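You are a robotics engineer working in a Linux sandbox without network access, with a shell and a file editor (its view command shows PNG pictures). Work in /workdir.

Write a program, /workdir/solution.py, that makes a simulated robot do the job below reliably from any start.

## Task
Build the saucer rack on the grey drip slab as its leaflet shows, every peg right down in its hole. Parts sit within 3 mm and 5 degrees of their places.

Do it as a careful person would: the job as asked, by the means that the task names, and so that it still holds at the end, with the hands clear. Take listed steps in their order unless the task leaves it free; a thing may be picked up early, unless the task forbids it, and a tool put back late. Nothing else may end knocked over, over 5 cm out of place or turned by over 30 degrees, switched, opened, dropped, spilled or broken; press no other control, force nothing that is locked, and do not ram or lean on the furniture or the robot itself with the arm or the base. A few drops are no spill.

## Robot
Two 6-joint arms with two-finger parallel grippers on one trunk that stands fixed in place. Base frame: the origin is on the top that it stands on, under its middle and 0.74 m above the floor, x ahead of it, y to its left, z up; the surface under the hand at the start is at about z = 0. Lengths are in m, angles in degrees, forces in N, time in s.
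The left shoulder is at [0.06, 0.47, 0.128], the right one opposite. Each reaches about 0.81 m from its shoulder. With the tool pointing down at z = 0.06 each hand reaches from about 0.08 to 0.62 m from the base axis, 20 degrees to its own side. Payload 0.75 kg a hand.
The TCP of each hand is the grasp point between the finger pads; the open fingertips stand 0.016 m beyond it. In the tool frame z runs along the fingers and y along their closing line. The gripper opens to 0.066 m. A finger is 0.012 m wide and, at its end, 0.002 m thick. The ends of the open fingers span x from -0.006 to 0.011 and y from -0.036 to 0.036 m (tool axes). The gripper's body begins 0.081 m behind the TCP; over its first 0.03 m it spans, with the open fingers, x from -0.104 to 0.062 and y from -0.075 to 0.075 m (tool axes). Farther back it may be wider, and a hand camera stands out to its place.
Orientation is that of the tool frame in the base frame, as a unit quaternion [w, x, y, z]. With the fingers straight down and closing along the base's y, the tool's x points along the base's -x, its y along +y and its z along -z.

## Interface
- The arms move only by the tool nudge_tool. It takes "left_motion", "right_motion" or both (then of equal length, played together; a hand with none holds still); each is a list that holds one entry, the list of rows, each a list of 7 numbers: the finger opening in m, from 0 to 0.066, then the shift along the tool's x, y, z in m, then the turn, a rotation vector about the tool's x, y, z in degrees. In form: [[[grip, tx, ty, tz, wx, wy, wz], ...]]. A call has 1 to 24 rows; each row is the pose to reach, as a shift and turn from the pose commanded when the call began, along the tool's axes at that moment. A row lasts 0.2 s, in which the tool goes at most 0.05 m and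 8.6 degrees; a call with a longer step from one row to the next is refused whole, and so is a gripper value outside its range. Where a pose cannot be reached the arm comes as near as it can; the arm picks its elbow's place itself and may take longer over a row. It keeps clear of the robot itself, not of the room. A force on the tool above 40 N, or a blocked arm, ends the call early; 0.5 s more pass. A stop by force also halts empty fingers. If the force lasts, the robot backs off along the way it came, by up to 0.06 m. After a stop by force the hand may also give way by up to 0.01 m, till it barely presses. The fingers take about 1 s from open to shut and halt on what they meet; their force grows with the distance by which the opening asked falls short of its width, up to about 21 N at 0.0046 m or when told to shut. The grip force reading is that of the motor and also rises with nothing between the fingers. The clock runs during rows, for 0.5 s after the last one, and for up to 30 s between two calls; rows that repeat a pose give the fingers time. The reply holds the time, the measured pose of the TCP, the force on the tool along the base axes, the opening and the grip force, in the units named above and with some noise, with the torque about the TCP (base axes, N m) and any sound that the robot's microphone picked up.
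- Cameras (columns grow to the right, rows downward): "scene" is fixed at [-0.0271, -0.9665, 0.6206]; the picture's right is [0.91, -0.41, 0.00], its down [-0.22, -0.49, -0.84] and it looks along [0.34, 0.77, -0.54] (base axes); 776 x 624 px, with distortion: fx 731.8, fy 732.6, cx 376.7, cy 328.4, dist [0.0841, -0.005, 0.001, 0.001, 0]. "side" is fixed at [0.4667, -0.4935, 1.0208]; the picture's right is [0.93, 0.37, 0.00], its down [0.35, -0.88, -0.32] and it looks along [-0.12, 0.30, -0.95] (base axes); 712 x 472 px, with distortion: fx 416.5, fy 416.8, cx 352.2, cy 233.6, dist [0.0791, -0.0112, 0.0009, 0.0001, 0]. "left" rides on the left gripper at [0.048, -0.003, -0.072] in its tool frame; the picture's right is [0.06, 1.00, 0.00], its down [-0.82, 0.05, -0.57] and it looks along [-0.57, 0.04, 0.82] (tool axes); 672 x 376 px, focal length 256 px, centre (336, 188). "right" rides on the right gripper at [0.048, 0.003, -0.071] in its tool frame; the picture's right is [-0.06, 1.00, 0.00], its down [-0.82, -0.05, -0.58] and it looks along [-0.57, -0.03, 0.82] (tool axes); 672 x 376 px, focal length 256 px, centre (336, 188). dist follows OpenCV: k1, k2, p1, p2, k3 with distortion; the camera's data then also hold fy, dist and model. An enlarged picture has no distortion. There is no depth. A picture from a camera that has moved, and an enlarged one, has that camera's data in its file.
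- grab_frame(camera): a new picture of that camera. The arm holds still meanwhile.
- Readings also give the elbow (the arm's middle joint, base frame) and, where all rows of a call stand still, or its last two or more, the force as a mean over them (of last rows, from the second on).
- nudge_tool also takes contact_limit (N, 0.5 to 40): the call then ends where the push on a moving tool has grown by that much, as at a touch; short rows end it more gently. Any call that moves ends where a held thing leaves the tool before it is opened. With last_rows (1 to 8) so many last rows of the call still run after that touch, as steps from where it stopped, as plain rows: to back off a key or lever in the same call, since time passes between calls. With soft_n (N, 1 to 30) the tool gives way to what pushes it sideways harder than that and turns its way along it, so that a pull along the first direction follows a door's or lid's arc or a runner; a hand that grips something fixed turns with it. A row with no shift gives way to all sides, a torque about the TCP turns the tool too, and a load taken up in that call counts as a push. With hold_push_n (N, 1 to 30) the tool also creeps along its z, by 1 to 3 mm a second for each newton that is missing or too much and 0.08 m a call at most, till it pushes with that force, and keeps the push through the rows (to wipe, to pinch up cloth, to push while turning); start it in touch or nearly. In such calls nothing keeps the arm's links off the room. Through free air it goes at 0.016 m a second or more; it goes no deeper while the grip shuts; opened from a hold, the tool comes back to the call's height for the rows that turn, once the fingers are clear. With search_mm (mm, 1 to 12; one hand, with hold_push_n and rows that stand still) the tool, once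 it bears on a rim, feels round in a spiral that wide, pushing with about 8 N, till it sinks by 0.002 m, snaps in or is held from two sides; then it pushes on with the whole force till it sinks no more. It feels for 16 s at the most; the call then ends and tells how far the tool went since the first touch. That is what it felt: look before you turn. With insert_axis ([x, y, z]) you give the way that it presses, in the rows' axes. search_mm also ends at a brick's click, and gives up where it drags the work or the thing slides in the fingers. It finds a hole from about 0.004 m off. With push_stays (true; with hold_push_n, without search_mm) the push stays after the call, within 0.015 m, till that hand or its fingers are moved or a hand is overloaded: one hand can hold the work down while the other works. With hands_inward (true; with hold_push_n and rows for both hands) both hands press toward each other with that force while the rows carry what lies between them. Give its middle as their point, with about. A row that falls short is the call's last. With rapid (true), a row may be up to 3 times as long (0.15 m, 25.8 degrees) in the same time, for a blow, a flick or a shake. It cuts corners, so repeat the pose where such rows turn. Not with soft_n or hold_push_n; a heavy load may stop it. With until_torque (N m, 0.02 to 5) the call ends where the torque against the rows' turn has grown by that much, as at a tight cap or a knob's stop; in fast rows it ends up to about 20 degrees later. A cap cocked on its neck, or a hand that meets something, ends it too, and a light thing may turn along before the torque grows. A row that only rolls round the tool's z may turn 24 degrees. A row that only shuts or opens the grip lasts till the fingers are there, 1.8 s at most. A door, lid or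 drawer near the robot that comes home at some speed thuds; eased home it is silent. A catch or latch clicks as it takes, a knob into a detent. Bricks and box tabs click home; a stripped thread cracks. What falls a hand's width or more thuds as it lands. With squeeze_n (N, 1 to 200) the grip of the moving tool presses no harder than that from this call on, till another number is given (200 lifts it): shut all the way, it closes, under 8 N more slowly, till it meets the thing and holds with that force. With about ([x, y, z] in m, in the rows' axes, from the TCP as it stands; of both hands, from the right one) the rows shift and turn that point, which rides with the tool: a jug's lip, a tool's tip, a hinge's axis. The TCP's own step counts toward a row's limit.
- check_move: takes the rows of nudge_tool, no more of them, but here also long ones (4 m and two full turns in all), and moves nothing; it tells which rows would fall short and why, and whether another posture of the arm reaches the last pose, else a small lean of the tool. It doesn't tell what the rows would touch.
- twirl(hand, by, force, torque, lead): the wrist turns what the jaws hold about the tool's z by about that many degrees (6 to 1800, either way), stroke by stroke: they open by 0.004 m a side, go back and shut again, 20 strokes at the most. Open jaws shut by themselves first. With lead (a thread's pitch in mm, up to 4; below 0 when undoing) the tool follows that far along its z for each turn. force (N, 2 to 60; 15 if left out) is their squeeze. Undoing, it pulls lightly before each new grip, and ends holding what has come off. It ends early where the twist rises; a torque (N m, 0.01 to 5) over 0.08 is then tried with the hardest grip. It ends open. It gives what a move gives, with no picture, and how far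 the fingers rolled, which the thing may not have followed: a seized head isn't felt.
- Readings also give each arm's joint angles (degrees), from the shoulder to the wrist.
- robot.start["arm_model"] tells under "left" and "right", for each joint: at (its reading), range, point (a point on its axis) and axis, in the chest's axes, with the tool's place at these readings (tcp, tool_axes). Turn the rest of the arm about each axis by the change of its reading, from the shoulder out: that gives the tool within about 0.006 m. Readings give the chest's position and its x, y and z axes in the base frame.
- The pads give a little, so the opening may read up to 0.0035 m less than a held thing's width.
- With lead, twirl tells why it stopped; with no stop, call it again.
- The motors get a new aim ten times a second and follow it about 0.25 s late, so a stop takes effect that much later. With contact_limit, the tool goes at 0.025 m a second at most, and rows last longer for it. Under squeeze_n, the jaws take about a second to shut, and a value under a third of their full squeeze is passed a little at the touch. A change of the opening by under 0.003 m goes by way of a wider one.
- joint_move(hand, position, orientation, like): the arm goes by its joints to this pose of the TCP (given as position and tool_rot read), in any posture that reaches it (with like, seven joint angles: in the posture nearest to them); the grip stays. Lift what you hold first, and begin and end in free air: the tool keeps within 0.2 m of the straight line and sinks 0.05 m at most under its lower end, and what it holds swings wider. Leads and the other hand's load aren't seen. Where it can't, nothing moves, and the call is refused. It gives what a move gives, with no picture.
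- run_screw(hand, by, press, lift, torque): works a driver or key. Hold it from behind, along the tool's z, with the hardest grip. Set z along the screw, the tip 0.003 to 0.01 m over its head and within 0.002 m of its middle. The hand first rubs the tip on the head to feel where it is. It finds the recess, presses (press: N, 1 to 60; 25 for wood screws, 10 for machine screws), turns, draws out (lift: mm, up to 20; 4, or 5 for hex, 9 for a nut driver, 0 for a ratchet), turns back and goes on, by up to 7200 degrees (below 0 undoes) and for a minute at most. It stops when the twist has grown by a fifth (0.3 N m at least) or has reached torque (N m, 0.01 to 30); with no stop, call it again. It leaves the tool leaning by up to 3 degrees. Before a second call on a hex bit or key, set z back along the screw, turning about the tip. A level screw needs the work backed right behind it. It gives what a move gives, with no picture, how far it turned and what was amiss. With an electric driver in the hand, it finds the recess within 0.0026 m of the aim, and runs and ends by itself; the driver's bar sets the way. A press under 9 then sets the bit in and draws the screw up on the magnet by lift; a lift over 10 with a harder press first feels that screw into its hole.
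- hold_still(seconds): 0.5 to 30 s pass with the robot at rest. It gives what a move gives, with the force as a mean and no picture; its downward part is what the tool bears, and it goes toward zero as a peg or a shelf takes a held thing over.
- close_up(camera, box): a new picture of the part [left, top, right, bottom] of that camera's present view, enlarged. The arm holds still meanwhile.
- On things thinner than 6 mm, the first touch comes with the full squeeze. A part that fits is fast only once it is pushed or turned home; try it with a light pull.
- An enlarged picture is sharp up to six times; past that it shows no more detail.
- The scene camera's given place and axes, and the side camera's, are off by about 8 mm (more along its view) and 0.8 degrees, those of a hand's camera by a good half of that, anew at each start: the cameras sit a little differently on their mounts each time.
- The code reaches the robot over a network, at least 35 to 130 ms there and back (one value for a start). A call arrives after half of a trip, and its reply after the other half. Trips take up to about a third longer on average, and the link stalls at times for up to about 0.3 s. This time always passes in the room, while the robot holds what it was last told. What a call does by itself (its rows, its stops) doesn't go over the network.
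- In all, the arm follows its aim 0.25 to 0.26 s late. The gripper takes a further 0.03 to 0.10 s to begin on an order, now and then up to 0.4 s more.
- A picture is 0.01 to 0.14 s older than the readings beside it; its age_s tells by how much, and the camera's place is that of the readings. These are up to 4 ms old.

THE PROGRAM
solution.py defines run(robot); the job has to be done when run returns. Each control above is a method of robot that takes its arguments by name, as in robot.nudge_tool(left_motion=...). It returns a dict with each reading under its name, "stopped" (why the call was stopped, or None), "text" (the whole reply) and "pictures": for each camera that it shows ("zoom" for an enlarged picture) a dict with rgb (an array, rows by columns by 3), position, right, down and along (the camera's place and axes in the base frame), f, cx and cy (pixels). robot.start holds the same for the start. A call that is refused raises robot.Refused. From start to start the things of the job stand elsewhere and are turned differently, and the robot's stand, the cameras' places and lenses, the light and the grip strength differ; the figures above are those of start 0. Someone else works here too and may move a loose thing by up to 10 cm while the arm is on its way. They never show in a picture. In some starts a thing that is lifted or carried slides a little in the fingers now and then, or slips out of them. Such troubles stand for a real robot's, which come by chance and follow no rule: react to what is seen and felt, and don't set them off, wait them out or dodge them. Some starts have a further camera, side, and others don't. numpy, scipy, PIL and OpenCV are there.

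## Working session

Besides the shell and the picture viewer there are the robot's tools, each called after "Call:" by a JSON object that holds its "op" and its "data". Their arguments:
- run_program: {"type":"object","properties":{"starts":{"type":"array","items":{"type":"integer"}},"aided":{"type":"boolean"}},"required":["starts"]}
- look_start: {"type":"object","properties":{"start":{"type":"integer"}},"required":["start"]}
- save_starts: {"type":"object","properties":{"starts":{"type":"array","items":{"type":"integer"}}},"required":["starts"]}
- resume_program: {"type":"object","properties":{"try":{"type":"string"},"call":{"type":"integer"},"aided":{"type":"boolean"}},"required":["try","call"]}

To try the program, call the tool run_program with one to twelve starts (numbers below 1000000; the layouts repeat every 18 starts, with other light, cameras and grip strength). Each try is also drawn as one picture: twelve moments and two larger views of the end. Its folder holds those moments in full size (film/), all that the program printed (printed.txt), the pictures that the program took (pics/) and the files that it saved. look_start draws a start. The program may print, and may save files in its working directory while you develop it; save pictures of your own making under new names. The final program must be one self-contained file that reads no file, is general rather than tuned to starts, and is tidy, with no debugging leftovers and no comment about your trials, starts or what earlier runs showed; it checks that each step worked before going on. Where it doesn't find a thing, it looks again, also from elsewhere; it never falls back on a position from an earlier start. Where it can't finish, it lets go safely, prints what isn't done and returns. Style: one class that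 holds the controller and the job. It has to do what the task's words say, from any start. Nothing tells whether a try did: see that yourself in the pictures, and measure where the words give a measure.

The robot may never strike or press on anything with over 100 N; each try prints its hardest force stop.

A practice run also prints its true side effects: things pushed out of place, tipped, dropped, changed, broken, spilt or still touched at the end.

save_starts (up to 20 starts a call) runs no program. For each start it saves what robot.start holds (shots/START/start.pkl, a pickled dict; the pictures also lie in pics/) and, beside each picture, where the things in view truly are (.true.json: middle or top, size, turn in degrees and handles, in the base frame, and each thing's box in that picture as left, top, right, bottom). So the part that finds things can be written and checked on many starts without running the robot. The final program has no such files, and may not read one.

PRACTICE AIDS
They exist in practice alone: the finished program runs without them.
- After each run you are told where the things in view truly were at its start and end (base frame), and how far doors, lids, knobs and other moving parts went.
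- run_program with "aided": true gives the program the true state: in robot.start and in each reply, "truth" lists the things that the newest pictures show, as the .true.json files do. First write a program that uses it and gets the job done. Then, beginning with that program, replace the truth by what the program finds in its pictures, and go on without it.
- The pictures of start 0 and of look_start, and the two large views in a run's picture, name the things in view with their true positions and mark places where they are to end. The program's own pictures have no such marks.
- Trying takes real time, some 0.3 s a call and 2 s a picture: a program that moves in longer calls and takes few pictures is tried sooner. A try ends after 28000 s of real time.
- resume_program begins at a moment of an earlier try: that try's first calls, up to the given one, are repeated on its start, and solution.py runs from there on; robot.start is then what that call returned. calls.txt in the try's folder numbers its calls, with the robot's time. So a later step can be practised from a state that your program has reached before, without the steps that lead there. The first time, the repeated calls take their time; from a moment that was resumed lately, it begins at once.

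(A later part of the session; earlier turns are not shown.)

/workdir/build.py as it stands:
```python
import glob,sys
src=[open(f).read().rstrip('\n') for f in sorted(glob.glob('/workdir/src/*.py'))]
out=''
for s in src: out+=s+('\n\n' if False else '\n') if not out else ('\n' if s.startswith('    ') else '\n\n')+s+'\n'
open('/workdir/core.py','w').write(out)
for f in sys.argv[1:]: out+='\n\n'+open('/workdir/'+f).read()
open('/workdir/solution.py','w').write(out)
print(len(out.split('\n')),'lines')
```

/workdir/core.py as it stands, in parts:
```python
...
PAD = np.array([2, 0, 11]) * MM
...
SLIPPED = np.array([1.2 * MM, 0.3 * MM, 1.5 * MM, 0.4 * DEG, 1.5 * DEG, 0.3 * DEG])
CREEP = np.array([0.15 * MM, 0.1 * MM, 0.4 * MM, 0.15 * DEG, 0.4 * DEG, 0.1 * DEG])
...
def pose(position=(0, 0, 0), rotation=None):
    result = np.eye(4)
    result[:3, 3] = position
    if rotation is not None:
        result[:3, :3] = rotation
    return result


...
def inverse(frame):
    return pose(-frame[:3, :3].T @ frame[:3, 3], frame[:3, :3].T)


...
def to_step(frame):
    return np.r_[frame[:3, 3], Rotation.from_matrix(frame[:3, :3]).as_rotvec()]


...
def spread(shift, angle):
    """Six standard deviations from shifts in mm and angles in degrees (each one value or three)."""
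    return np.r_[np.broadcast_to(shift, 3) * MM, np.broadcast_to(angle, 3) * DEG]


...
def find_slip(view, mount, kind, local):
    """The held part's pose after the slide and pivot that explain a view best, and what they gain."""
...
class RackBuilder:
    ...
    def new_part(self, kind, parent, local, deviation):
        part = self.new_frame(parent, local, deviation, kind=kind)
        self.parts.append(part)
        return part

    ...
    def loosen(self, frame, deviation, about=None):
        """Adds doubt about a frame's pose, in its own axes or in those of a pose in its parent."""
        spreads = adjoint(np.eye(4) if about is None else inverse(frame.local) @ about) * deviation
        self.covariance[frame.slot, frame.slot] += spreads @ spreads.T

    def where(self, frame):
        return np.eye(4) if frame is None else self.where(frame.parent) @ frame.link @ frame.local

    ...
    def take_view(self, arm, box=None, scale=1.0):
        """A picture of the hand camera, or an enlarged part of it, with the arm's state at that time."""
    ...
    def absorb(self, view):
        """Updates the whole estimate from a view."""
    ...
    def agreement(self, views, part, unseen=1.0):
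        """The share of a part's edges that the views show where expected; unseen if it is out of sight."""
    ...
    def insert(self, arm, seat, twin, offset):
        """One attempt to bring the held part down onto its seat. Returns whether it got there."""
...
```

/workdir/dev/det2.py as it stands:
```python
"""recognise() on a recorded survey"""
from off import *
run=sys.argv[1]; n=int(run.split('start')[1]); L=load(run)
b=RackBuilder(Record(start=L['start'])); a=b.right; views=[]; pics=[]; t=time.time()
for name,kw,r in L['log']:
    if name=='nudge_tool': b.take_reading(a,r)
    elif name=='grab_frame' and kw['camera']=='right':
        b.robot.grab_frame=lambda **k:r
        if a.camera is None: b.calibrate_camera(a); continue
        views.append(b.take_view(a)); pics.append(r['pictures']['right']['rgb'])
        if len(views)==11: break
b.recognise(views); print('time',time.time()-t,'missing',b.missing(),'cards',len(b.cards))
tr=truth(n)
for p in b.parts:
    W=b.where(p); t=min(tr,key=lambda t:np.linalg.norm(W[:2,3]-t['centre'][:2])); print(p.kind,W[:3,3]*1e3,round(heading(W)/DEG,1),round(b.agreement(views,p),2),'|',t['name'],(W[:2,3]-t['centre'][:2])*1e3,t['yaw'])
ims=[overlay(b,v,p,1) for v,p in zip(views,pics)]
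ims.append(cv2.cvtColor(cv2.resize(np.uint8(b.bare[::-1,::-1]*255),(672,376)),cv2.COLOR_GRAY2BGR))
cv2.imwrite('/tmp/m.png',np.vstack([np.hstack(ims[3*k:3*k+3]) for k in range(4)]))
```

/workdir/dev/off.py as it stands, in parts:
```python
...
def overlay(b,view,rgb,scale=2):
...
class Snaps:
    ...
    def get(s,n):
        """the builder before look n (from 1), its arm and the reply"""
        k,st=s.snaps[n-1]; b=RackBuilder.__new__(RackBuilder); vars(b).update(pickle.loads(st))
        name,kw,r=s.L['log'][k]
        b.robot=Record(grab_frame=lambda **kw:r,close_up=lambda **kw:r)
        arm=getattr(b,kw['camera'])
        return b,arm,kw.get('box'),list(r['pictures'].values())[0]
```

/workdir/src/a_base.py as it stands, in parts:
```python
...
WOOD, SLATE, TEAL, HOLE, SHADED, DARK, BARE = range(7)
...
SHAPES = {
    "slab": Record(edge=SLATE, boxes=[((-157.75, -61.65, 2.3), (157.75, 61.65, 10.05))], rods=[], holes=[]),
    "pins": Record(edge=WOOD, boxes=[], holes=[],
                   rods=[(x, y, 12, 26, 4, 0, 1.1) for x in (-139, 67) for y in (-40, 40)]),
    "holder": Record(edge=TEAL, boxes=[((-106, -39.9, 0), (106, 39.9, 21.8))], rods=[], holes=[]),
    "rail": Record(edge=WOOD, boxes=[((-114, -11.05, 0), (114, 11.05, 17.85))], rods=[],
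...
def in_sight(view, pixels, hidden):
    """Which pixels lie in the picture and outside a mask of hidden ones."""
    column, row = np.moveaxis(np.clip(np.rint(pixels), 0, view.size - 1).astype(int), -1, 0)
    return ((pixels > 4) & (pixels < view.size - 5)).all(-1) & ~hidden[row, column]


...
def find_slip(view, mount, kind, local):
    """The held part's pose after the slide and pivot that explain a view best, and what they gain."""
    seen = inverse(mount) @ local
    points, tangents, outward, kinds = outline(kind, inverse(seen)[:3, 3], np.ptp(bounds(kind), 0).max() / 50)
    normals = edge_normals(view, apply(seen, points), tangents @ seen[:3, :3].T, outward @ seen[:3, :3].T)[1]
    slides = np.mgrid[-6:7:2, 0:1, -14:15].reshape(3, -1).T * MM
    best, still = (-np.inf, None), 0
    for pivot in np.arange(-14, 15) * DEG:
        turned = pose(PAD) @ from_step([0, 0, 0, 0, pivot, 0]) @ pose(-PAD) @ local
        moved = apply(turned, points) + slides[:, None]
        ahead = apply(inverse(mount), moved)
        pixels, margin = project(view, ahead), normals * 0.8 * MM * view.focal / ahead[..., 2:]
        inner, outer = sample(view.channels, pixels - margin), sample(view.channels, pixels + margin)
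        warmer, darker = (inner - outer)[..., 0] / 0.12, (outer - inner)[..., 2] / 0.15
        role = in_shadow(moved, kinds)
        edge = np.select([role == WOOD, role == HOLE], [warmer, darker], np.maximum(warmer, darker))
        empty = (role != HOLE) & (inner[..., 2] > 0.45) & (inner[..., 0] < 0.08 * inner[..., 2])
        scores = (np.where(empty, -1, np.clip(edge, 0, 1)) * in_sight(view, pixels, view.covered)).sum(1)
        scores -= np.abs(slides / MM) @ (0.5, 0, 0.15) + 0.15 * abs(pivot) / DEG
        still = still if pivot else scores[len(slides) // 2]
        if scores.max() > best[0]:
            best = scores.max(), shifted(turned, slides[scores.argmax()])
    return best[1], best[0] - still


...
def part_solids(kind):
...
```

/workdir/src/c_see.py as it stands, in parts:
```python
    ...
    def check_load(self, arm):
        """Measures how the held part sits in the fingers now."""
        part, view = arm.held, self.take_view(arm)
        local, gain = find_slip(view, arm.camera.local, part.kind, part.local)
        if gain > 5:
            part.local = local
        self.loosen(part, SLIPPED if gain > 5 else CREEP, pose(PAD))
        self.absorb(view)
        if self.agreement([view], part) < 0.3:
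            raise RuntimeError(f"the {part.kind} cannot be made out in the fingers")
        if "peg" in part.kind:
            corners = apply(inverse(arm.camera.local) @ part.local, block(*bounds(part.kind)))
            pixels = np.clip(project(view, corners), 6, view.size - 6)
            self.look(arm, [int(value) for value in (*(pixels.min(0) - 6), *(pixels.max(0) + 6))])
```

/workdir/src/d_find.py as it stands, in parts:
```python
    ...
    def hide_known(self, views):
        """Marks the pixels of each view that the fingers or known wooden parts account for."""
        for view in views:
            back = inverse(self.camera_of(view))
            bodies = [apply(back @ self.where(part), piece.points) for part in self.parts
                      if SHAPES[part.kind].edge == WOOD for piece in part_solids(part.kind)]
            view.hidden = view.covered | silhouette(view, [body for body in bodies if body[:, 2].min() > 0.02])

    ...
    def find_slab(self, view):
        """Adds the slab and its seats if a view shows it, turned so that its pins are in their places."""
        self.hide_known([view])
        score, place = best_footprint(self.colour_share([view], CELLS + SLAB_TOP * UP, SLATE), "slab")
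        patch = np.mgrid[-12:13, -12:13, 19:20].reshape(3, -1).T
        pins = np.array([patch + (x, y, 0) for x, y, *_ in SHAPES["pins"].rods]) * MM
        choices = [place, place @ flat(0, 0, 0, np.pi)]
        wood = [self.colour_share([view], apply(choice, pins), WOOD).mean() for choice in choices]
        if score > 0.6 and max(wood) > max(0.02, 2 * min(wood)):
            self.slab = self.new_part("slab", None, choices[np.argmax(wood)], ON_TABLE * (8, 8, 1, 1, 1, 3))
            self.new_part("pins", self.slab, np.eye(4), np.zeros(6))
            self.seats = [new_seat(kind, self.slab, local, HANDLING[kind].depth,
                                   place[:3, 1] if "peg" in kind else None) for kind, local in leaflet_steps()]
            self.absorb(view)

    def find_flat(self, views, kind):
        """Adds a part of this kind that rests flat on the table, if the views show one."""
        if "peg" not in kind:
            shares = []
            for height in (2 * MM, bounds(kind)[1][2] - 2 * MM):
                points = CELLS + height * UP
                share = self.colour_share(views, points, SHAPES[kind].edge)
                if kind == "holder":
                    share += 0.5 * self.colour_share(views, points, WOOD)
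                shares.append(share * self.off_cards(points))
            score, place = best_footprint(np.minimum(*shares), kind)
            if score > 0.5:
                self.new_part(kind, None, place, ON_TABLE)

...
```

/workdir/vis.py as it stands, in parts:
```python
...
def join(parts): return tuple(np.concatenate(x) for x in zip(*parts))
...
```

View /tmp/m.png

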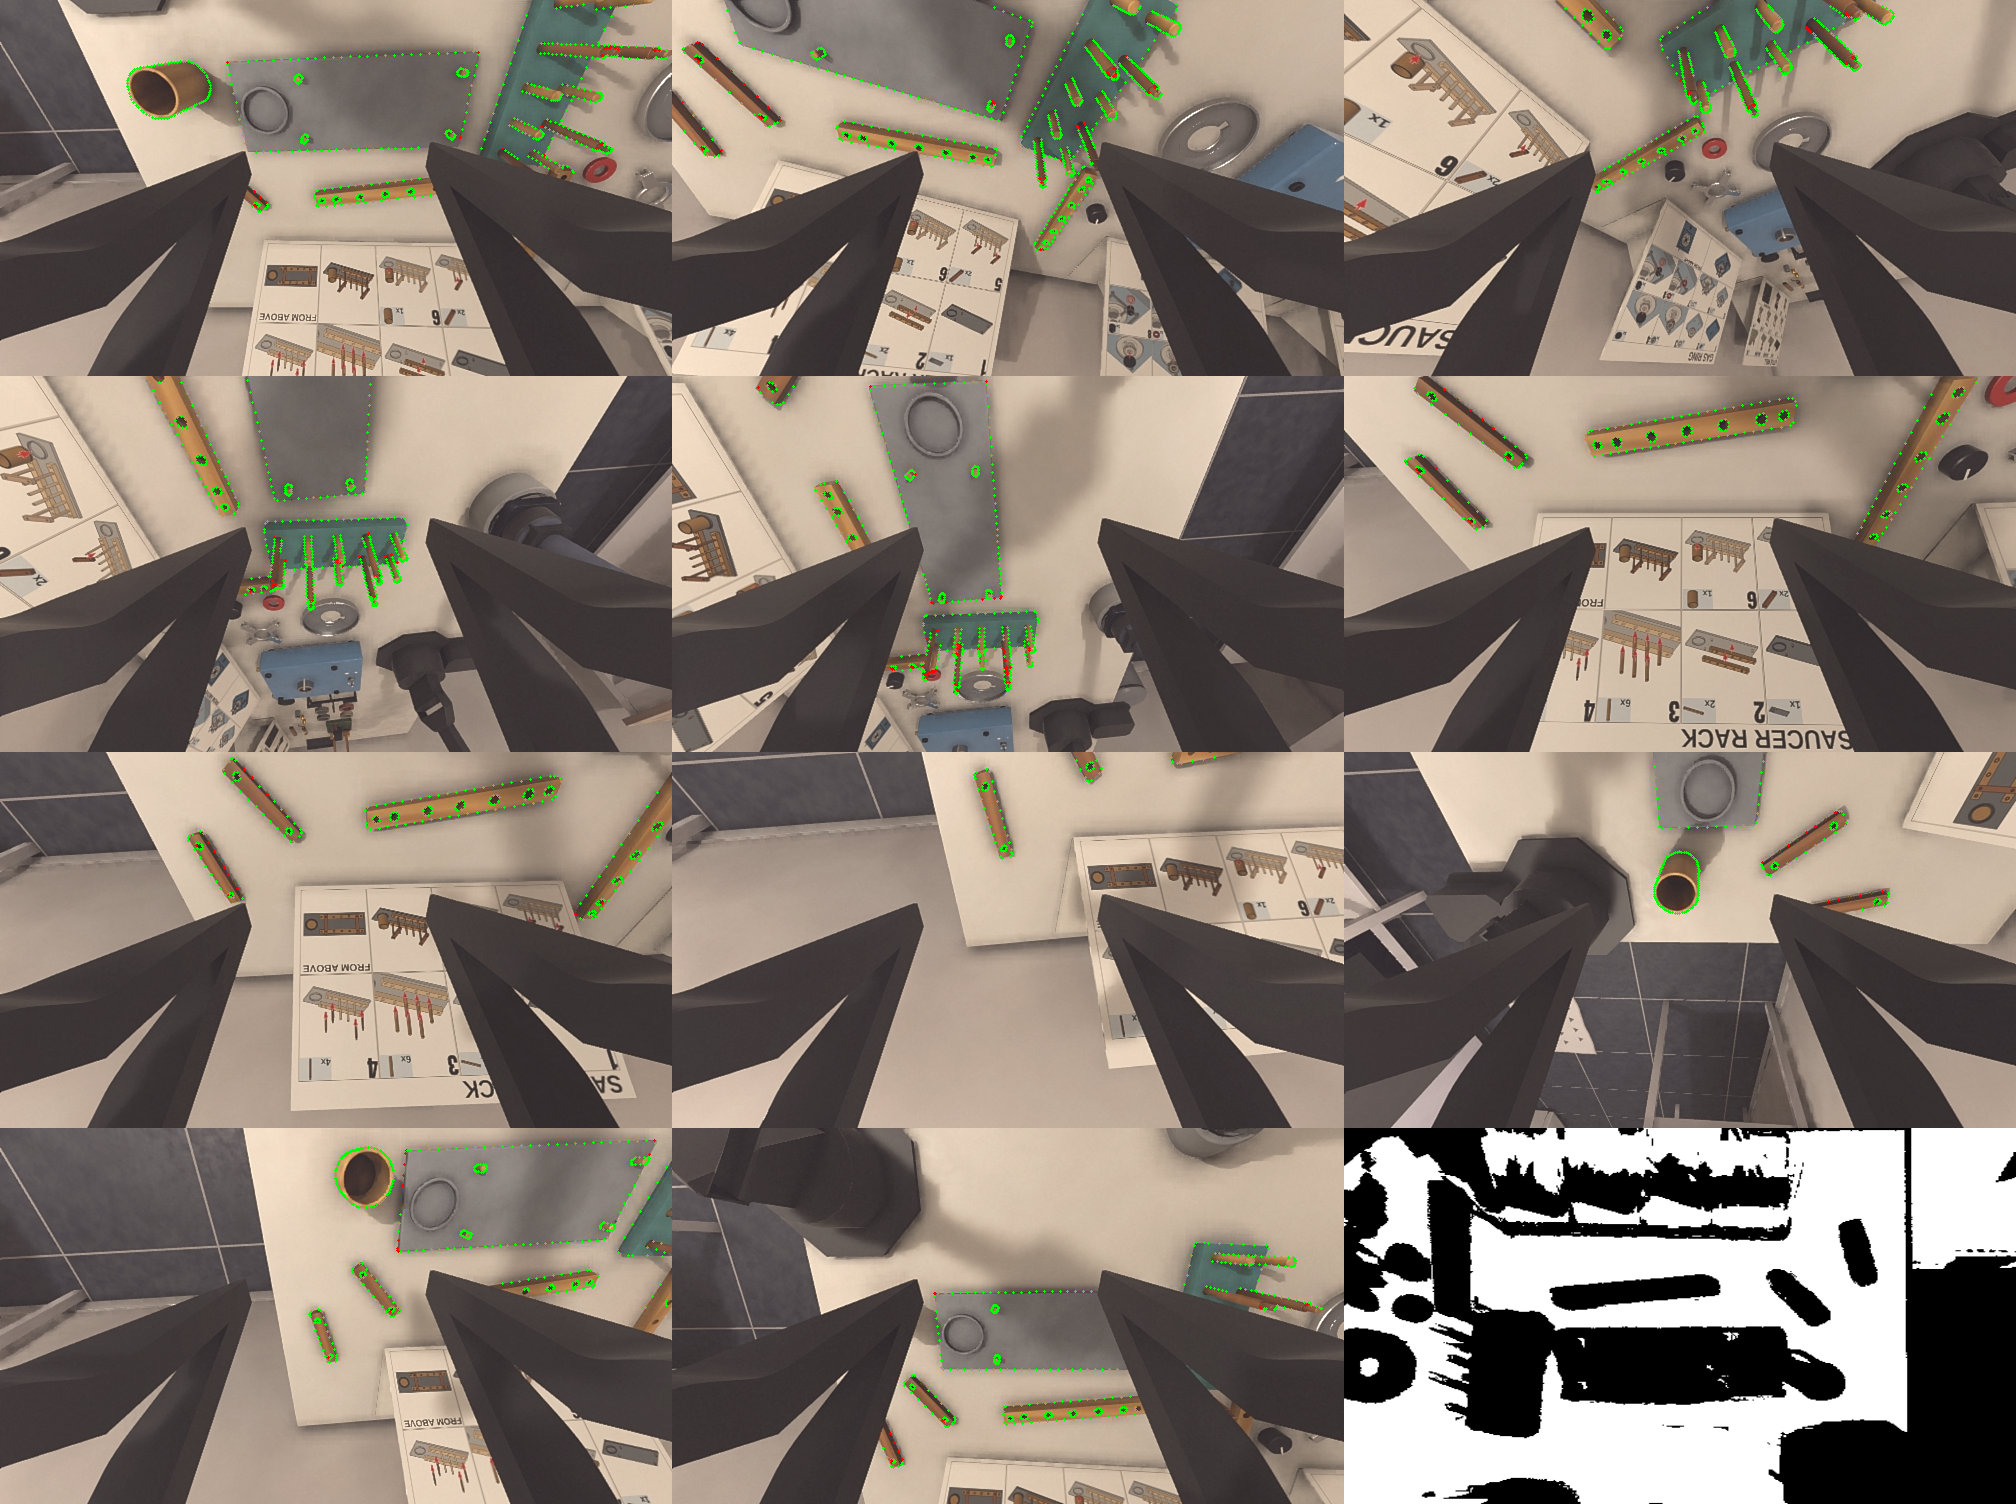

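```bash
cd /workdir/dev && cat > /tmp/t.py <<'EOF'
import sys; sys.path.insert(0,'/workdir/dev')
import core_patch
EOF
sed 's/^b.recognise(views);/import core; bf=core.best_footprint\ndef bf2(s,k):\n    r=bf(s,k); print("  fp",k,round(r[0],2)); return r\ncore.best_footprint=bf2\nb.recognise(views); b.hide_known(views); [b.find_flat(views,k) for k in ("cup","bar","rail")];/' det2.py > /tmp/det3.py; for r in 007_start2 005_start11 005_start15; do PYTHONPATH=/workdir/dev OMP_NUM_THREADS=1 python3 /tmp/det3.py $r | grep fp | tr '\n' ' '; echo; done
```

```text
Traceback (most recent call last):
  File "/tmp/det3.py", line 2, in <module>
    from off import *
  File "/workdir/dev/off.py", line 2, in <module>
    import pickle, numpy as np, cv2, time, json, glob
ModuleNotFoundError: No module named 'cv2'
Traceback (most recent call last):
  File "/tmp/det3.py", line 2, in <module>
    from off import *
  File "/workdir/dev/off.py", line 2, in <module>
    import pickle, numpy as np, cv2, time, json, glob
ModuleNotFoundError: No module named 'cv2'
Traceback (most recent call last):
  File "/tmp/det3.py", line 2, in <module>
    from off import *
  File "/workdir/dev/off.py", line 2, in <module>
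    import pickle, numpy as np, cv2, time, json, glob
ModuleNotFoundError: No module named 'cv2'
```

```bash
cd /workdir/dev && cp /tmp/det3.py det3.py; for r in 007_start2 005_start11 005_start15; do OMP_NUM_THREADS=1 python3 det3.py $r | grep fp | tr '\n' ' '; echo; done
```

```text
  fp slab 0.96   fp holder 0.69   fp rail 0.96   fp rail 0.95   fp cup 0.5   fp bar 0.91   fp bar 0.89   fp cup 0.0   fp bar 0.01   fp rail 0.0 
  fp slab 0.96   fp holder 0.64   fp rail 0.93   fp rail 0.93   fp cup 0.39   fp bar 0.89   fp bar 0.85   fp cup 0.0   fp bar 0.0   fp rail 0.0 
  fp slab 0.96   fp holder 0.75   fp rail 0.96   fp rail 0.94   fp cup 0.45   fp bar 0.92   fp bar 0.88   fp cup 0.0   fp bar 0.0   fp rail 0.0 
```

```bash
cd /workdir && sed -i 's/for height in (2 \* MM, bounds(kind)\[1\]\[2\] - 2 \* MM):/for height in (2 * MM, min(bounds(kind)[1][2] - 2 * MM, 30 * MM)):/' src/d_find.py && python3 build.py && cd dev && for r in 007_start2 005_start11 005_start15; do OMP_NUM_THREADS=1 python3 det3.py $r | grep -E "fp|^cup" | tr '\n' ' '; echo; done
```

```text
1661 lines
  fp slab 0.96   fp holder 0.69   fp rail 0.96   fp rail 0.95   fp cup 0.58   fp bar 0.92   fp bar 0.91   fp cup 0.0   fp bar 0.01   fp rail 0.0 cup [ 246.33 -466.81    0.02] 0.0 0.99 | teaspoon holder [ 8.33 -0.81] -143.0 
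  fp slab 0.96   fp holder 0.64   fp rail 0.93   fp rail 0.93   fp cup 0.49   fp bar 0.89   fp bar 0.85   fp cup 0.0   fp bar 0.0   fp rail 0.0 cup [ 307.37 -442.71    0.49] 16.4 1.0 | teaspoon holder [10.37  4.29] 43.0 
  fp slab 0.96   fp holder 0.75   fp rail 0.96   fp rail 0.94   fp cup 0.42   fp bar 0.92   fp bar 0.88   fp cup 0.0   fp bar 0.0   fp rail 0.0 cup [ 230.67 -413.21   80.02] -111.8 1.0 | teaspoon holder [-12.33   5.79] -168.0 
```

```bash
cd /workdir/dev && cat > slip1.py <<'EOF'
"""find_slip + absorb on the held-part looks of run 007 (v1 states)"""
from off import *
import core
S=Snaps('007_start2'); U=spread(1,1); tiles=[]
def fmt(v): return "[" + " ".join(f"{x:.1f}" for x in np.ravel(v)) + "]"
ids=[int(a) for a in sys.argv[1:]] or range(1,107)
for n in ids:
    b,arm,box,pic=S.get(n)
    if not arm.held or box: continue
    b.parts=[p for p in b.parts if not p.lost]; b.new_part('pins',b.slab,np.eye(4),np.zeros(6))
    p=arm.held; t=time.time(); v=b.take_view(arm); l0=p.local
    loc,gain=find_slip(v,arm.camera.local,p.kind,p.local); t=time.time()-t
    d=lambda l:fmt(to_step(pose(-PAD)@l@inverse(l0)@pose(PAD))/U)
    if gain>5: p.local=loc
    b.loosen(p,SLIPPED if gain>5 else CREEP,pose(PAD)); b.absorb(v)
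    print(n,p.kind,f'gain {gain:.1f}',d(loc),'after',d(p.local),f'agree {b.agreement([v],p):.2f} t {t:.1f}')
    if sys.argv[1:]: tiles.append(overlay(b,v,pic['rgb'],2)[:, 300:1044])
if tiles:
    while len(tiles)%3: tiles.append(tiles[0]*0)
    cv2.imwrite('/tmp/m.png',np.vstack([np.hstack(tiles[k:k+3]) for k in range(0,len(tiles),3)]))
EOF
OMP_NUM_THREADS=1 python3 slip1.py
```

```text
2 rail gain 29.3 [-6.0 -0.0 7.0 -0.0 -2.0 -0.0] after [-0.2 1.6 0.5 0.0 0.1 0.0] agree 0.96 t 0.1
3 rail gain 0.0 [-0.0 -0.0 0.0 0.0 0.0 0.0] after [0.0 0.1 0.0 -0.1 -0.0 0.0] agree 0.98 t 0.1
4 rail gain 0.0 [-0.0 -0.0 0.0 0.0 0.0 0.0] after [-0.0 0.0 0.0 0.0 -0.0 -0.0] agree 0.99 t 0.1
5 rail gain 0.0 [-0.0 -0.0 0.0 0.0 0.0 0.0] after [-0.0 0.0 -0.0 0.1 -0.1 -0.0] agree 1.00 t 0.1
8 rail gain 0.0 [0.0 -0.0 -0.0 0.0 0.0 0.0] after [0.3 -0.0 0.3 -0.1 -0.1 0.0] agree 0.93 t 0.1
9 rail gain 0.0 [0.0 -0.0 -0.0 0.0 0.0 0.0] after [-0.1 0.0 0.1 -0.0 -0.1 -0.0] agree 0.95 t 0.1
10 rail gain 0.0 [0.0 -0.0 -0.0 0.0 0.0 0.0] after [0.0 0.0 -0.1 -0.1 0.0 0.0] agree 0.98 t 0.1
11 rail gain 1.5 [0.0 -0.0 1.0 0.0 0.0 0.0] after [-0.0 0.0 0.0 0.1 0.4 0.0] agree 1.00 t 0.1
14 short peg gain 13.1 [6.0 -0.0 14.0 -0.0 -11.0 -0.0] after [1.8 0.8 7.9 0.9 -4.6 0.1] agree 0.96 t 0.1
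16 short peg gain 24.8 [4.0 -0.0 14.0 -0.0 -14.0 -0.0] after [0.6 -0.1 9.8 0.1 -3.6 0.1] agree 0.91 t 0.1
18 short peg gain 11.7 [4.0 -0.0 12.0 -0.0 -14.0 -0.0] after [3.0 -0.0 12.2 0.1 -9.8 -0.0] agree 0.84 t 0.1
19 short peg gain 7.7 [-2.0 -0.0 3.0 0.0 10.0 -0.0] after [-1.6 -0.1 3.0 -0.0 9.5 0.0] agree 1.00 t 0.1
23 short peg gain 14.8 [2.0 -0.0 14.0 -0.0 -7.0 0.0] after [0.4 0.4 9.2 0.3 -4.3 0.0] agree 0.99 t 0.1
25 short peg gain 30.4 [4.0 -0.0 14.0 -0.0 -13.0 0.0] after [0.9 -0.1 14.5 -0.0 -2.6 0.0] agree 0.85 t 0.1
27 short peg gain 41.0 [6.0 -0.0 14.0 -0.0 -14.0 -0.0] after [3.9 0.0 15.3 0.0 -7.8 0.0] agree 0.82 t 0.1
28 short peg gain 11.1 [2.0 -0.0 12.0 -0.0 -14.0 -0.0] after [1.2 0.0 11.8 0.0 -13.3 0.0] agree 0.62 t 0.1
32 short peg gain 21.5 [4.0 -0.0 14.0 0.0 -9.0 0.0] after [1.5 0.1 7.8 0.3 -4.4 0.0] agree 0.95 t 0.1
34 short peg gain 17.7 [4.0 -0.0 12.0 0.0 -12.0 0.0] after [0.7 0.0 9.5 0.1 -2.9 0.0] agree 0.89 t 0.1
36 short peg gain 6.4 [4.0 -0.0 11.0 0.0 -14.0 0.0] after [3.3 0.0 11.1 0.1 -10.4 -0.0] agree 0.80 t 0.1
37 short peg gain 6.6 [0.0 -0.0 1.0 -0.0 8.0 -0.0] after [0.0 -0.0 0.8 -0.0 7.7 0.0] agree 1.00 t 0.1
41 short peg gain 30.0 [6.0 -0.0 13.0 -0.0 -5.0 -0.0] after [2.4 -0.9 7.2 0.5 -4.1 0.0] agree 0.96 t 0.1
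43 short peg gain 16.8 [4.0 -0.0 13.0 -0.0 -10.0 -0.0] after [1.5 0.1 12.7 0.3 -3.3 -0.0] agree 0.98 t 0.1
45 short peg gain 7.5 [4.0 -0.0 10.0 -0.0 -14.0 -0.0] after [3.4 0.1 9.5 0.2 -9.9 0.0] agree 0.88 t 0.1
46 short peg gain 8.2 [0.0 -0.0 1.0 0.0 9.0 -0.0] after [-0.1 0.1 0.7 0.0 8.5 -0.0] agree 1.00 t 0.1
50 short peg gain 29.5 [6.0 0.0 14.0 -0.0 -13.0 0.0] after [2.5 -0.1 9.5 0.4 -7.5 -0.0] agree 0.93 t 0.1
52 short peg gain 20.3 [6.0 -0.0 14.0 -0.0 -12.0 0.0] after [3.4 0.1 10.6 0.5 -6.7 -0.0] agree 0.90 t 0.1
54 short peg gain 17.3 [6.0 0.0 14.0 -0.0 -12.0 0.0] after [5.5 0.1 14.0 0.4 -9.0 -0.0] agree 1.00 t 0.1
55 short peg gain 14.3 [-0.0 0.0 3.0 0.0 14.0 -0.0] after [0.1 -0.2 3.0 0.9 13.7 -0.2] agree 0.88 t 0.1
59 short peg gain 4.2 [6.0 0.0 -7.0 0.0 -10.0 -0.0] after [-0.2 -0.7 0.4 -0.1 -0.1 0.0] agree 0.94 t 0.1
61 short peg gain 7.0 [6.0 0.0 14.0 0.0 -8.0 -0.0] after [5.9 -0.0 9.1 0.3 -7.6 -0.1] agree 0.99 t 0.1
63 short peg gain 19.9 [6.0 0.0 14.0 0.0 -9.0 -0.0] after [7.0 0.0 13.8 0.1 -5.4 -0.0] agree 1.00 t 0.1
64 short peg gain 5.0 [6.0 0.0 -8.0 0.0 -14.0 -0.0] after [1.1 -0.2 -0.6 0.6 1.6 -0.2] agree 1.00 t 0.1
68 tall peg gain 1.5 [2.0 0.0 -2.0 -0.0 -1.0 -0.0] after [1.9 -0.4 -1.4 0.2 -0.9 0.0] agree 0.98 t 0.1
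70 tall peg gain 10.9 [4.0 -0.0 12.0 -0.0 -11.0 -0.0] after [1.4 0.1 16.9 0.4 -4.2 0.0] agree 0.84 t 0.1
72 tall peg gain 10.2 [-2.0 0.0 -0.0 0.0 1.0 0.0] after [0.4 0.1 -3.2 0.1 -1.1 -0.0] agree 0.94 t 0.1
73 tall peg gain 15.3 [-0.0 0.0 -0.0 0.0 5.0 -0.0] after [1.3 0.1 -3.9 0.0 -0.9 -0.0] agree 0.92 t 0.1
77 tall peg gain 23.1 [4.0 0.0 5.0 0.0 1.0 -0.0] after [1.1 -1.1 -0.5 -0.2 0.0 0.0] agree 0.97 t 0.1
79 tall peg gain 11.2 [-2.0 -0.0 -1.0 0.0 2.0 -0.0] after [-0.3 0.0 -2.8 0.0 1.0 0.0] agree 0.91 t 0.1
81 tall peg gain 2.2 [-2.0 -0.0 2.0 0.0 1.0 -0.0] after [0.4 0.0 -0.6 0.1 -0.3 0.0] agree 0.90 t 0.1
82 tall peg gain 10.1 [0.0 -0.0 1.0 0.0 6.0 -0.0] after [2.2 0.2 -3.0 1.4 -0.6 -0.0] agree 0.89 t 0.1
86 tall peg gain 11.2 [6.0 0.0 -5.0 -0.0 -1.0 0.0] after [2.9 -0.7 -2.8 0.0 -1.4 -0.0] agree 0.96 t 0.1
88 tall peg gain 15.7 [-0.0 0.0 1.0 -0.0 -1.0 0.0] after [2.0 0.1 -0.8 0.2 -2.2 -0.0] agree 0.95 t 0.1
90 tall peg gain 17.0 [-0.0 0.0 7.0 -0.0 -5.0 0.0] after [2.1 0.1 5.7 0.3 -4.4 -0.0] agree 0.97 t 0.1
91 tall peg gain 12.4 [-6.0 0.0 -14.0 -0.0 -2.0 0.0] after [0.7 0.3 -20.8 1.0 -7.5 -0.1] agree 0.98 t 0.1
95 tall peg gain 3.0 [0.0 0.0 1.0 0.0 0.0 0.0] after [1.7 -0.3 -1.5 0.1 -0.8 -0.0] agree 0.98 t 0.1
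97 tall peg gain 7.8 [2.0 -0.0 -3.0 0.0 0.0 0.0] after [0.8 -0.1 -3.3 -0.1 -0.3 0.0] agree 0.93 t 0.1
99 tall peg gain 8.0 [0.0 -0.0 -4.0 -0.0 -4.0 0.0] after [0.2 0.0 -2.7 0.1 -1.5 0.0] agree 0.94 t 0.1
100 tall peg gain 10.5 [-2.0 -0.0 1.0 0.0 7.0 -0.0] after [-0.1 0.0 -2.0 0.9 0.7 -0.2] agree 0.93 t 0.1
104 bar gain 0.9 [0.0 -0.0 -2.0 0.0 2.0 -0.0] after [0.0 -0.4 -0.6 0.0 0.9 0.6] agree 0.95 t 0.1
105 bar gain 0.6 [0.0 -0.0 -1.0 0.0 2.0 -0.0] after [-0.2 -0.0 0.0 0.0 0.3 0.0] agree 0.86 t 0.1
106 bar gain 1.6 [0.0 -0.0 1.0 -0.0 -2.0 0.0] after [0.0 0.0 0.1 -0.2 -0.2 -0.0] agree 0.94 t 0.1
```

```bash
cd /workdir/dev && OMP_NUM_THREADS=1 python3 slip1.py 14 16 25 77 90 91 >/dev/null
```

```text
(no output)
```

View /tmp/m.png

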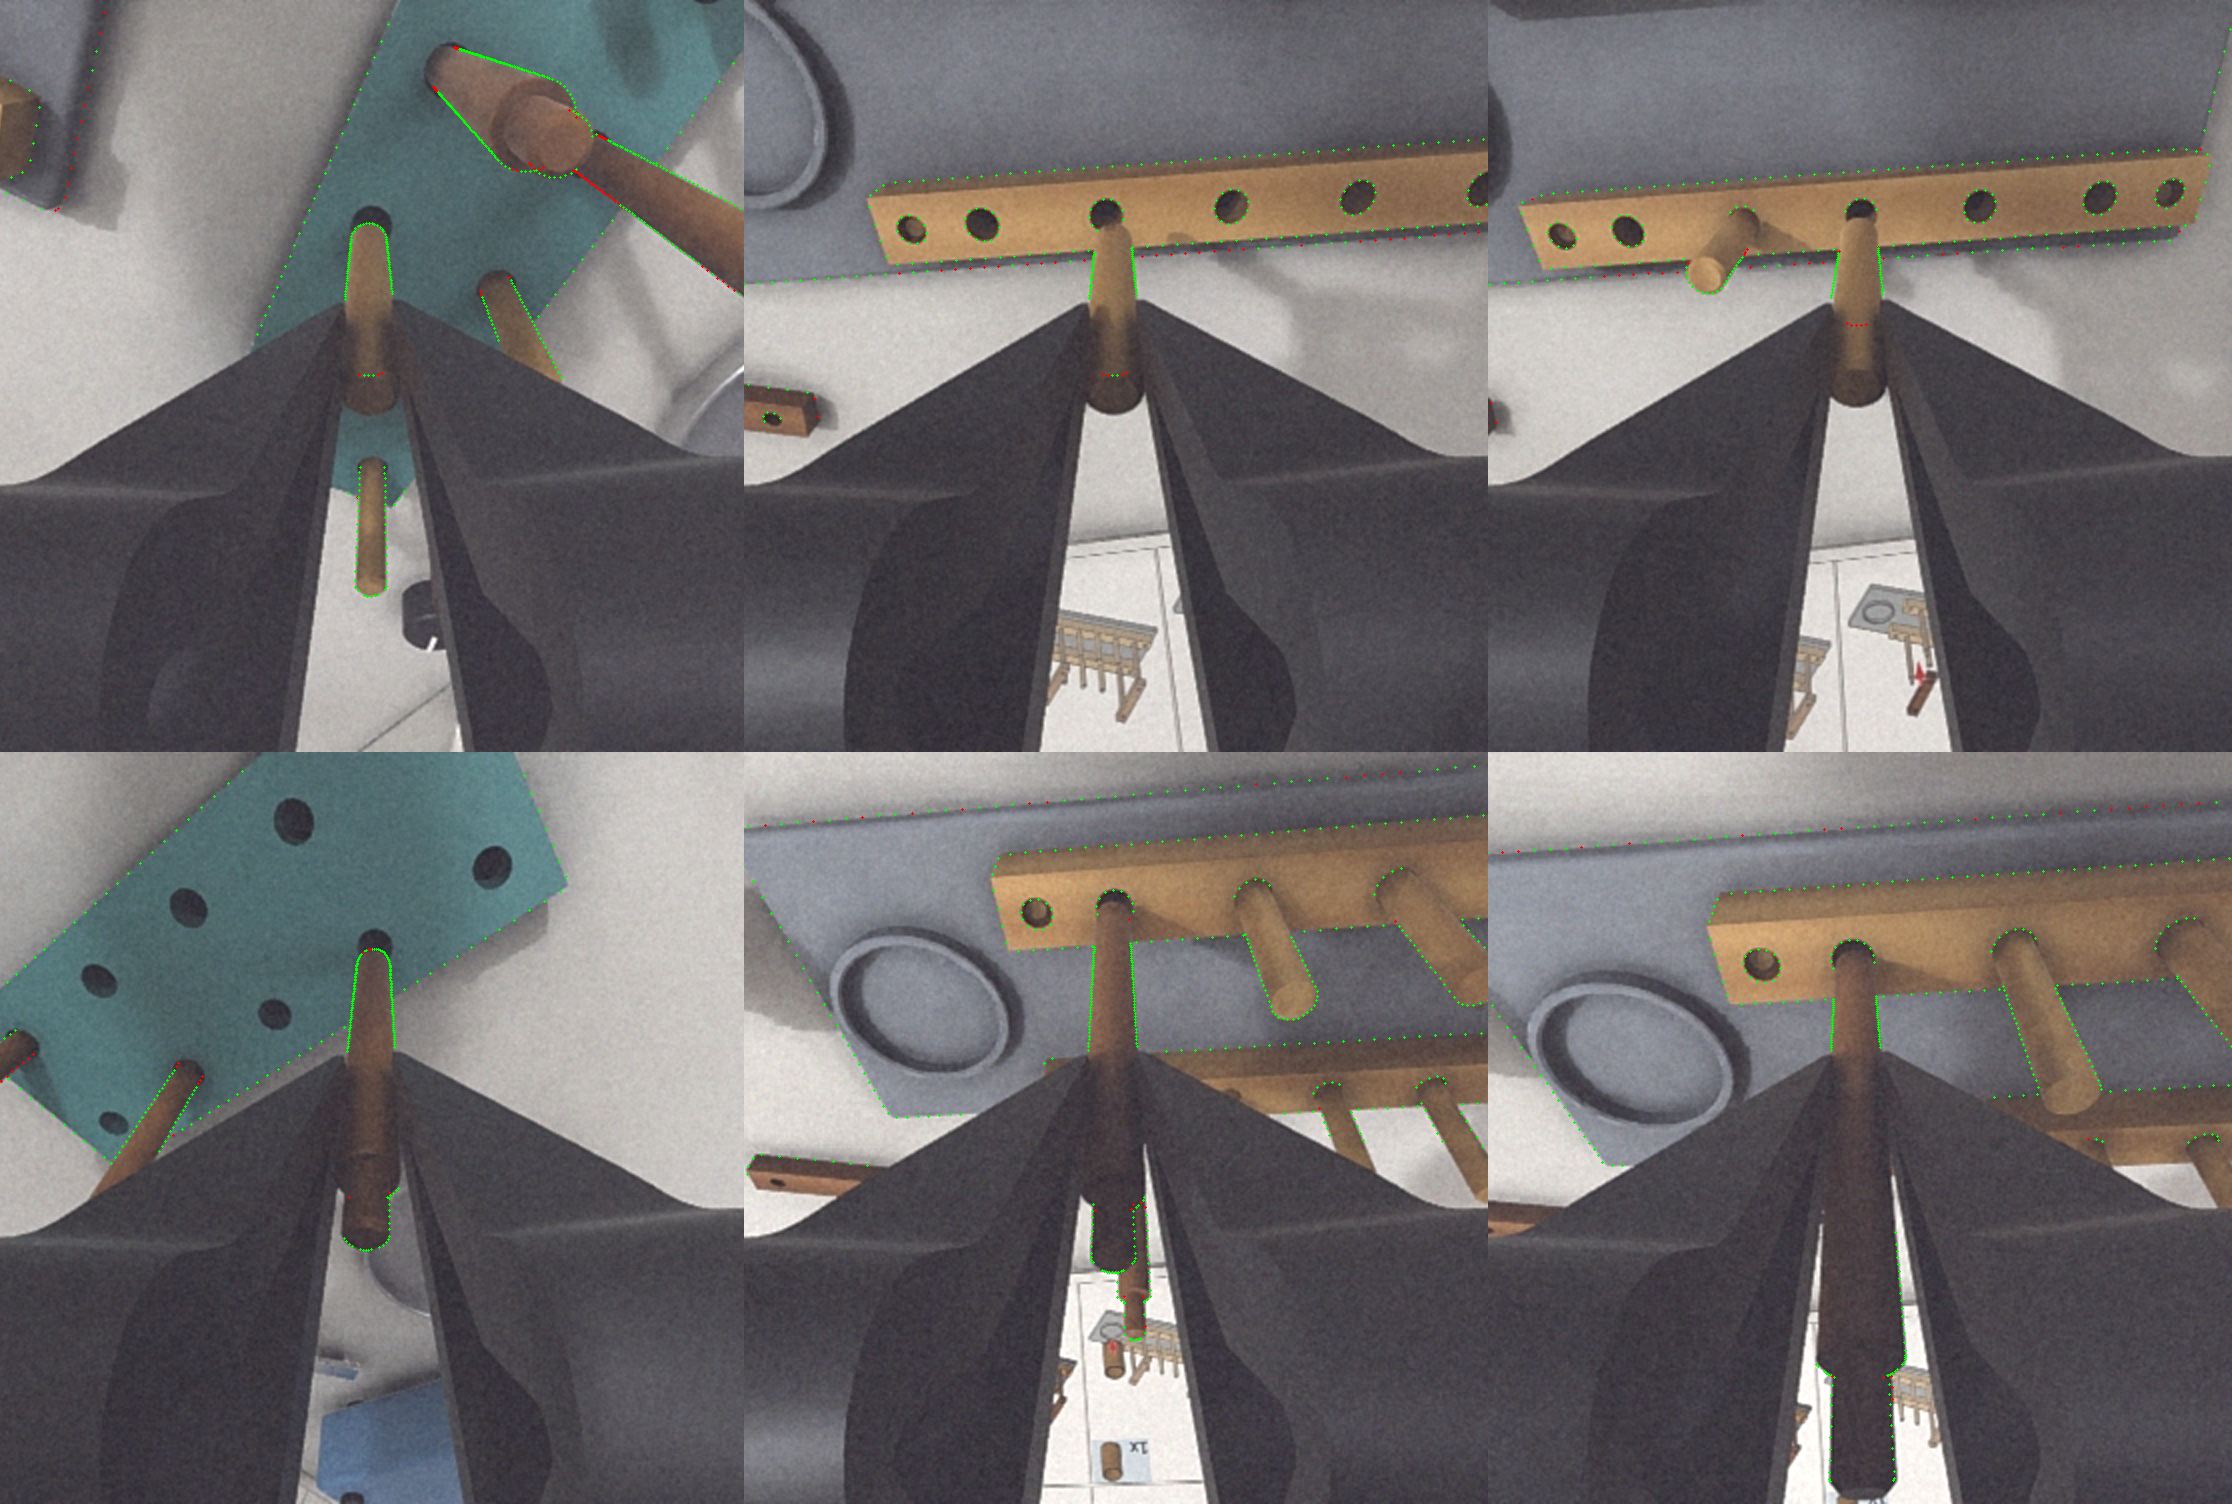

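```bash
cd /workdir && python3 - <<'EOF'
import re
s=open('src/a_base.py').read()
s=s.replace("""        scores = (np.where(empty, -1, np.clip(edge, 0, 1)) * in_sight(view, pixels, view.covered)).sum(1)
""","""        scores = (np.where(empty, -2, np.clip(edge, 0, 1) - 1) * in_sight(view, pixels, view.hidden)).sum(1)
""")
open('src/a_base.py','w').write(s)
s=open('src/d_find.py').read()
s=s.replace("""                      if SHAPES[part.kind].edge == WOOD for piece in part_solids(part.kind)]""","""                      if SHAPES[part.kind].edge == WOOD and part is not view.arm.held
                      for piece in part_solids(part.kind)]""")
s=s.replace("if score > 0.5:\n                self.new_part","if score > 0.3:\n                self.new_part")
open('src/d_find.py','w').write(s)
s=open('src/c_see.py').read()
s=s.replace("""        local, gain = find_slip(""","""        self.hide_known([view])
        local, gain = find_slip(""")
open('src/c_see.py','w').write(s)
s=open('dev/slip1.py').read()
s=s.replace("l0=p.local\n","l0=p.local; b.hide_known([v])\n")
open('dev/slip1.py','w').write(s)
EOF
python3 build.py; cd dev; OMP_NUM_THREADS=1 python3 slip1.py
```

```text
1663 lines
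2 rail gain 27.3 [-6.0 -0.0 7.0 -0.0 -2.0 -0.0] after [-0.2 1.6 0.5 0.0 0.1 0.0] agree 0.96 t 0.1
3 rail gain 0.0 [-0.0 -0.0 0.0 0.0 0.0 0.0] after [0.0 0.1 0.0 -0.1 -0.0 0.0] agree 0.98 t 0.1
4 rail gain 0.0 [-0.0 -0.0 0.0 0.0 0.0 0.0] after [-0.0 0.0 0.0 0.0 -0.0 -0.0] agree 0.99 t 0.1
5 rail gain 0.0 [-0.0 -0.0 0.0 0.0 0.0 0.0] after [-0.0 0.0 -0.0 0.1 -0.1 -0.0] agree 1.00 t 0.1
8 rail gain 0.0 [0.0 -0.0 -0.0 0.0 0.0 0.0] after [0.3 -0.0 0.3 -0.1 -0.1 0.0] agree 0.93 t 0.1
9 rail gain 0.0 [0.0 -0.0 -0.0 0.0 0.0 0.0] after [-0.1 0.0 0.1 -0.0 -0.1 -0.0] agree 0.95 t 0.1
10 rail gain 0.0 [0.0 -0.0 -0.0 0.0 0.0 0.0] after [0.0 0.0 -0.1 -0.1 0.0 0.0] agree 0.98 t 0.1
11 rail gain 0.2 [0.0 -0.0 -1.0 0.0 1.0 -0.0] after [-0.0 0.0 0.0 0.1 0.4 0.0] agree 1.00 t 0.1
14 short peg gain 0.0 [0.0 -0.0 0.0 0.0 0.0 0.0] after [0.7 0.7 -0.7 0.6 -0.3 -0.0] agree 1.00 t 0.1
16 short peg gain 0.0 [0.0 -0.0 0.0 0.0 0.0 0.0] after [-0.4 -0.0 0.8 -0.1 0.8 0.0] agree 0.96 t 0.1
18 short peg gain 0.0 [0.0 -0.0 0.0 0.0 0.0 0.0] after [-0.0 0.0 0.1 -0.0 0.1 0.0] agree 1.00 t 0.1
19 short peg gain 0.0 [0.0 -0.0 0.0 0.0 0.0 0.0] after [-0.2 0.0 -0.0 0.0 0.1 -0.0] agree 1.00 t 0.1
23 short peg gain 1.4 [0.0 -0.0 -1.0 0.0 0.0 0.0] after [-0.0 0.3 -0.5 -0.2 -0.5 0.0] agree 1.00 t 0.1
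25 short peg gain 2.0 [-0.0 -0.0 -9.0 0.0 0.0 0.0] after [-2.9 -0.1 -5.7 -0.1 4.9 0.0] agree 0.96 t 0.1
27 short peg gain 3.7 [0.0 -0.0 -10.0 0.0 0.0 0.0] after [-0.1 -0.0 0.2 -0.0 0.2 -0.0] agree 0.87 t 0.1
28 short peg gain 4.4 [0.0 -0.0 -10.0 0.0 0.0 0.0] after [-3.3 -0.1 -6.4 -0.0 2.0 -0.0] agree 0.93 t 0.1
32 short peg gain 0.0 [0.0 -0.0 0.0 0.0 0.0 0.0] after [0.7 -0.0 -0.9 -0.1 -0.5 -0.0] agree 1.00 t 0.1
34 short peg gain 0.0 [0.0 -0.0 0.0 0.0 0.0 0.0] after [-0.4 -0.0 0.7 -0.1 0.4 -0.0] agree 0.94 t 0.1
36 short peg gain 0.0 [0.0 -0.0 0.0 0.0 0.0 0.0] after [-0.0 -0.0 0.1 -0.0 0.1 0.0] agree 0.97 t 0.1
37 short peg gain 0.0 [0.0 -0.0 0.0 0.0 0.0 0.0] after [-0.2 0.0 -0.1 0.0 0.1 -0.0] agree 1.00 t 0.1
41 short peg gain 21.8 [2.0 -0.0 -2.0 0.0 0.0 0.0] after [2.1 -0.9 -1.9 0.2 -0.5 0.0] agree 1.00 t 0.1
43 short peg gain 0.0 [0.0 -0.0 0.0 0.0 0.0 0.0] after [-0.0 -0.0 -0.2 0.0 0.4 0.0] agree 1.00 t 0.1
45 short peg gain 0.0 [0.0 -0.0 0.0 0.0 0.0 0.0] after [0.0 -0.0 0.0 -0.0 0.0 0.0] agree 0.97 t 0.1
46 short peg gain 1.8 [0.0 -0.0 -1.0 0.0 0.0 0.0] after [-0.4 0.0 -0.3 0.1 0.3 -0.0] agree 1.00 t 0.1
50 short peg gain 7.8 [-0.0 0.0 -0.0 -0.0 -2.0 0.0] after [-0.2 -0.1 -1.3 0.1 -0.9 -0.0] agree 1.00 t 0.1
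52 short peg gain 1.9 [-0.0 -0.0 1.0 0.0 0.0 0.0] after [0.4 0.0 0.5 0.1 -0.4 -0.0] agree 1.00 t 0.1
54 short peg gain 3.5 [-0.0 0.0 3.0 0.0 0.0 0.0] after [0.0 -0.0 -0.1 0.0 0.1 -0.0] agree 0.78 t 0.1
55 short peg gain 0.0 [-0.0 0.0 -0.0 0.0 0.0 0.0] after [1.8 -0.1 -0.2 0.8 1.4 -0.1] agree 0.96 t 0.1
59 short peg gain 4.9 [0.0 0.0 0.0 -0.0 8.0 0.0] after [-0.2 -0.7 0.4 -0.1 -0.1 0.0] agree 0.94 t 0.1
61 short peg gain 0.0 [0.0 0.0 0.0 0.0 0.0 0.0] after [0.7 -0.0 -0.7 0.0 -0.2 -0.0] agree 0.99 t 0.1
63 short peg gain 3.7 [0.0 0.0 2.0 0.0 0.0 0.0] after [0.1 -0.0 -0.1 -0.1 0.0 0.0] agree 0.82 t 0.1
64 short peg gain 0.2 [0.0 0.0 0.0 -0.0 2.0 0.0] after [1.1 -0.2 -0.6 0.6 1.6 -0.2] agree 1.00 t 0.1
68 tall peg gain 2.1 [2.0 0.0 -1.0 -0.0 -1.0 -0.0] after [1.9 -0.4 -1.4 0.2 -0.9 0.0] agree 0.98 t 0.1
70 tall peg gain 7.5 [-0.0 -0.0 -1.0 0.0 4.0 -0.0] after [0.4 0.0 -4.2 0.1 -0.7 -0.0] agree 0.93 t 0.1
72 tall peg gain 5.6 [-0.0 0.0 -0.0 0.0 4.0 -0.0] after [0.7 0.1 -3.2 0.1 -0.6 -0.0] agree 0.94 t 0.1
73 tall peg gain 4.9 [-0.0 0.0 -1.0 0.0 1.0 0.0] after [1.2 0.1 -3.8 0.0 -1.1 -0.0] agree 0.95 t 0.1
77 tall peg gain 23.2 [-0.0 0.0 -1.0 -0.0 -14.0 -0.0] after [1.7 -1.1 -1.3 -0.1 -0.4 0.1] agree 0.97 t 0.1
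79 tall peg gain 8.8 [-0.0 -0.0 -1.0 0.0 4.0 -0.0] after [-0.0 0.0 -3.0 0.0 1.0 0.0] agree 0.91 t 0.1
81 tall peg gain 0.5 [-0.0 -0.0 2.0 0.0 3.0 -0.0] after [0.4 0.0 -0.6 0.1 -0.3 0.0] agree 0.90 t 0.1
82 tall peg gain 2.0 [0.0 -0.0 1.0 0.0 6.0 -0.0] after [1.9 0.1 -2.8 1.4 -0.8 -0.0] agree 0.92 t 0.1
86 tall peg gain 8.3 [4.0 0.0 -4.0 -0.0 -2.0 0.0] after [2.5 -0.8 -2.4 0.0 -1.2 -0.0] agree 0.96 t 0.1
88 tall peg gain 15.9 [-0.0 0.0 2.0 0.0 2.0 -0.0] after [1.9 0.1 -0.6 0.2 -2.1 -0.0] agree 0.95 t 0.1
90 tall peg gain 11.2 [-0.0 0.0 9.0 0.0 0.0 0.0] after [1.5 0.0 6.9 0.1 -2.4 -0.0] agree 0.95 t 0.1
91 tall peg gain 5.5 [2.0 0.0 11.0 -0.0 -9.0 0.0] after [0.3 0.1 -0.9 1.0 -2.9 -0.2] agree 0.47 t 0.1
95 tall peg gain 2.0 [0.0 0.0 1.0 0.0 0.0 0.0] after [1.7 -0.3 -1.5 0.1 -0.8 -0.0] agree 0.98 t 0.1
97 tall peg gain 4.8 [2.0 -0.0 -3.0 0.0 0.0 0.0] after [0.1 -0.1 -2.6 -0.1 -0.0 0.0] agree 0.93 t 0.1
99 tall peg gain 2.8 [0.0 -0.0 -1.0 -0.0 -1.0 0.0] after [-0.2 -0.0 -1.8 -0.0 -0.1 0.0] agree 0.92 t 0.1
100 tall peg gain 1.5 [2.0 -0.0 3.0 0.0 0.0 0.0] after [0.3 0.0 -2.6 0.9 -0.1 -0.2] agree 0.93 t 0.1
104 bar gain 0.8 [0.0 -0.0 -1.0 0.0 1.0 -0.0] after [0.0 -0.4 -0.6 0.0 0.9 0.6] agree 0.95 t 0.1
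105 bar gain 1.1 [6.0 -0.0 -3.0 -0.0 -3.0 0.0] after [-0.2 -0.0 0.0 0.0 0.3 0.0] agree 0.86 t 0.1
106 bar gain 0.3 [6.0 -0.0 -3.0 -0.0 -3.0 0.0] after [0.0 0.0 0.1 -0.2 -0.2 -0.0] agree 0.94 t 0.1
```

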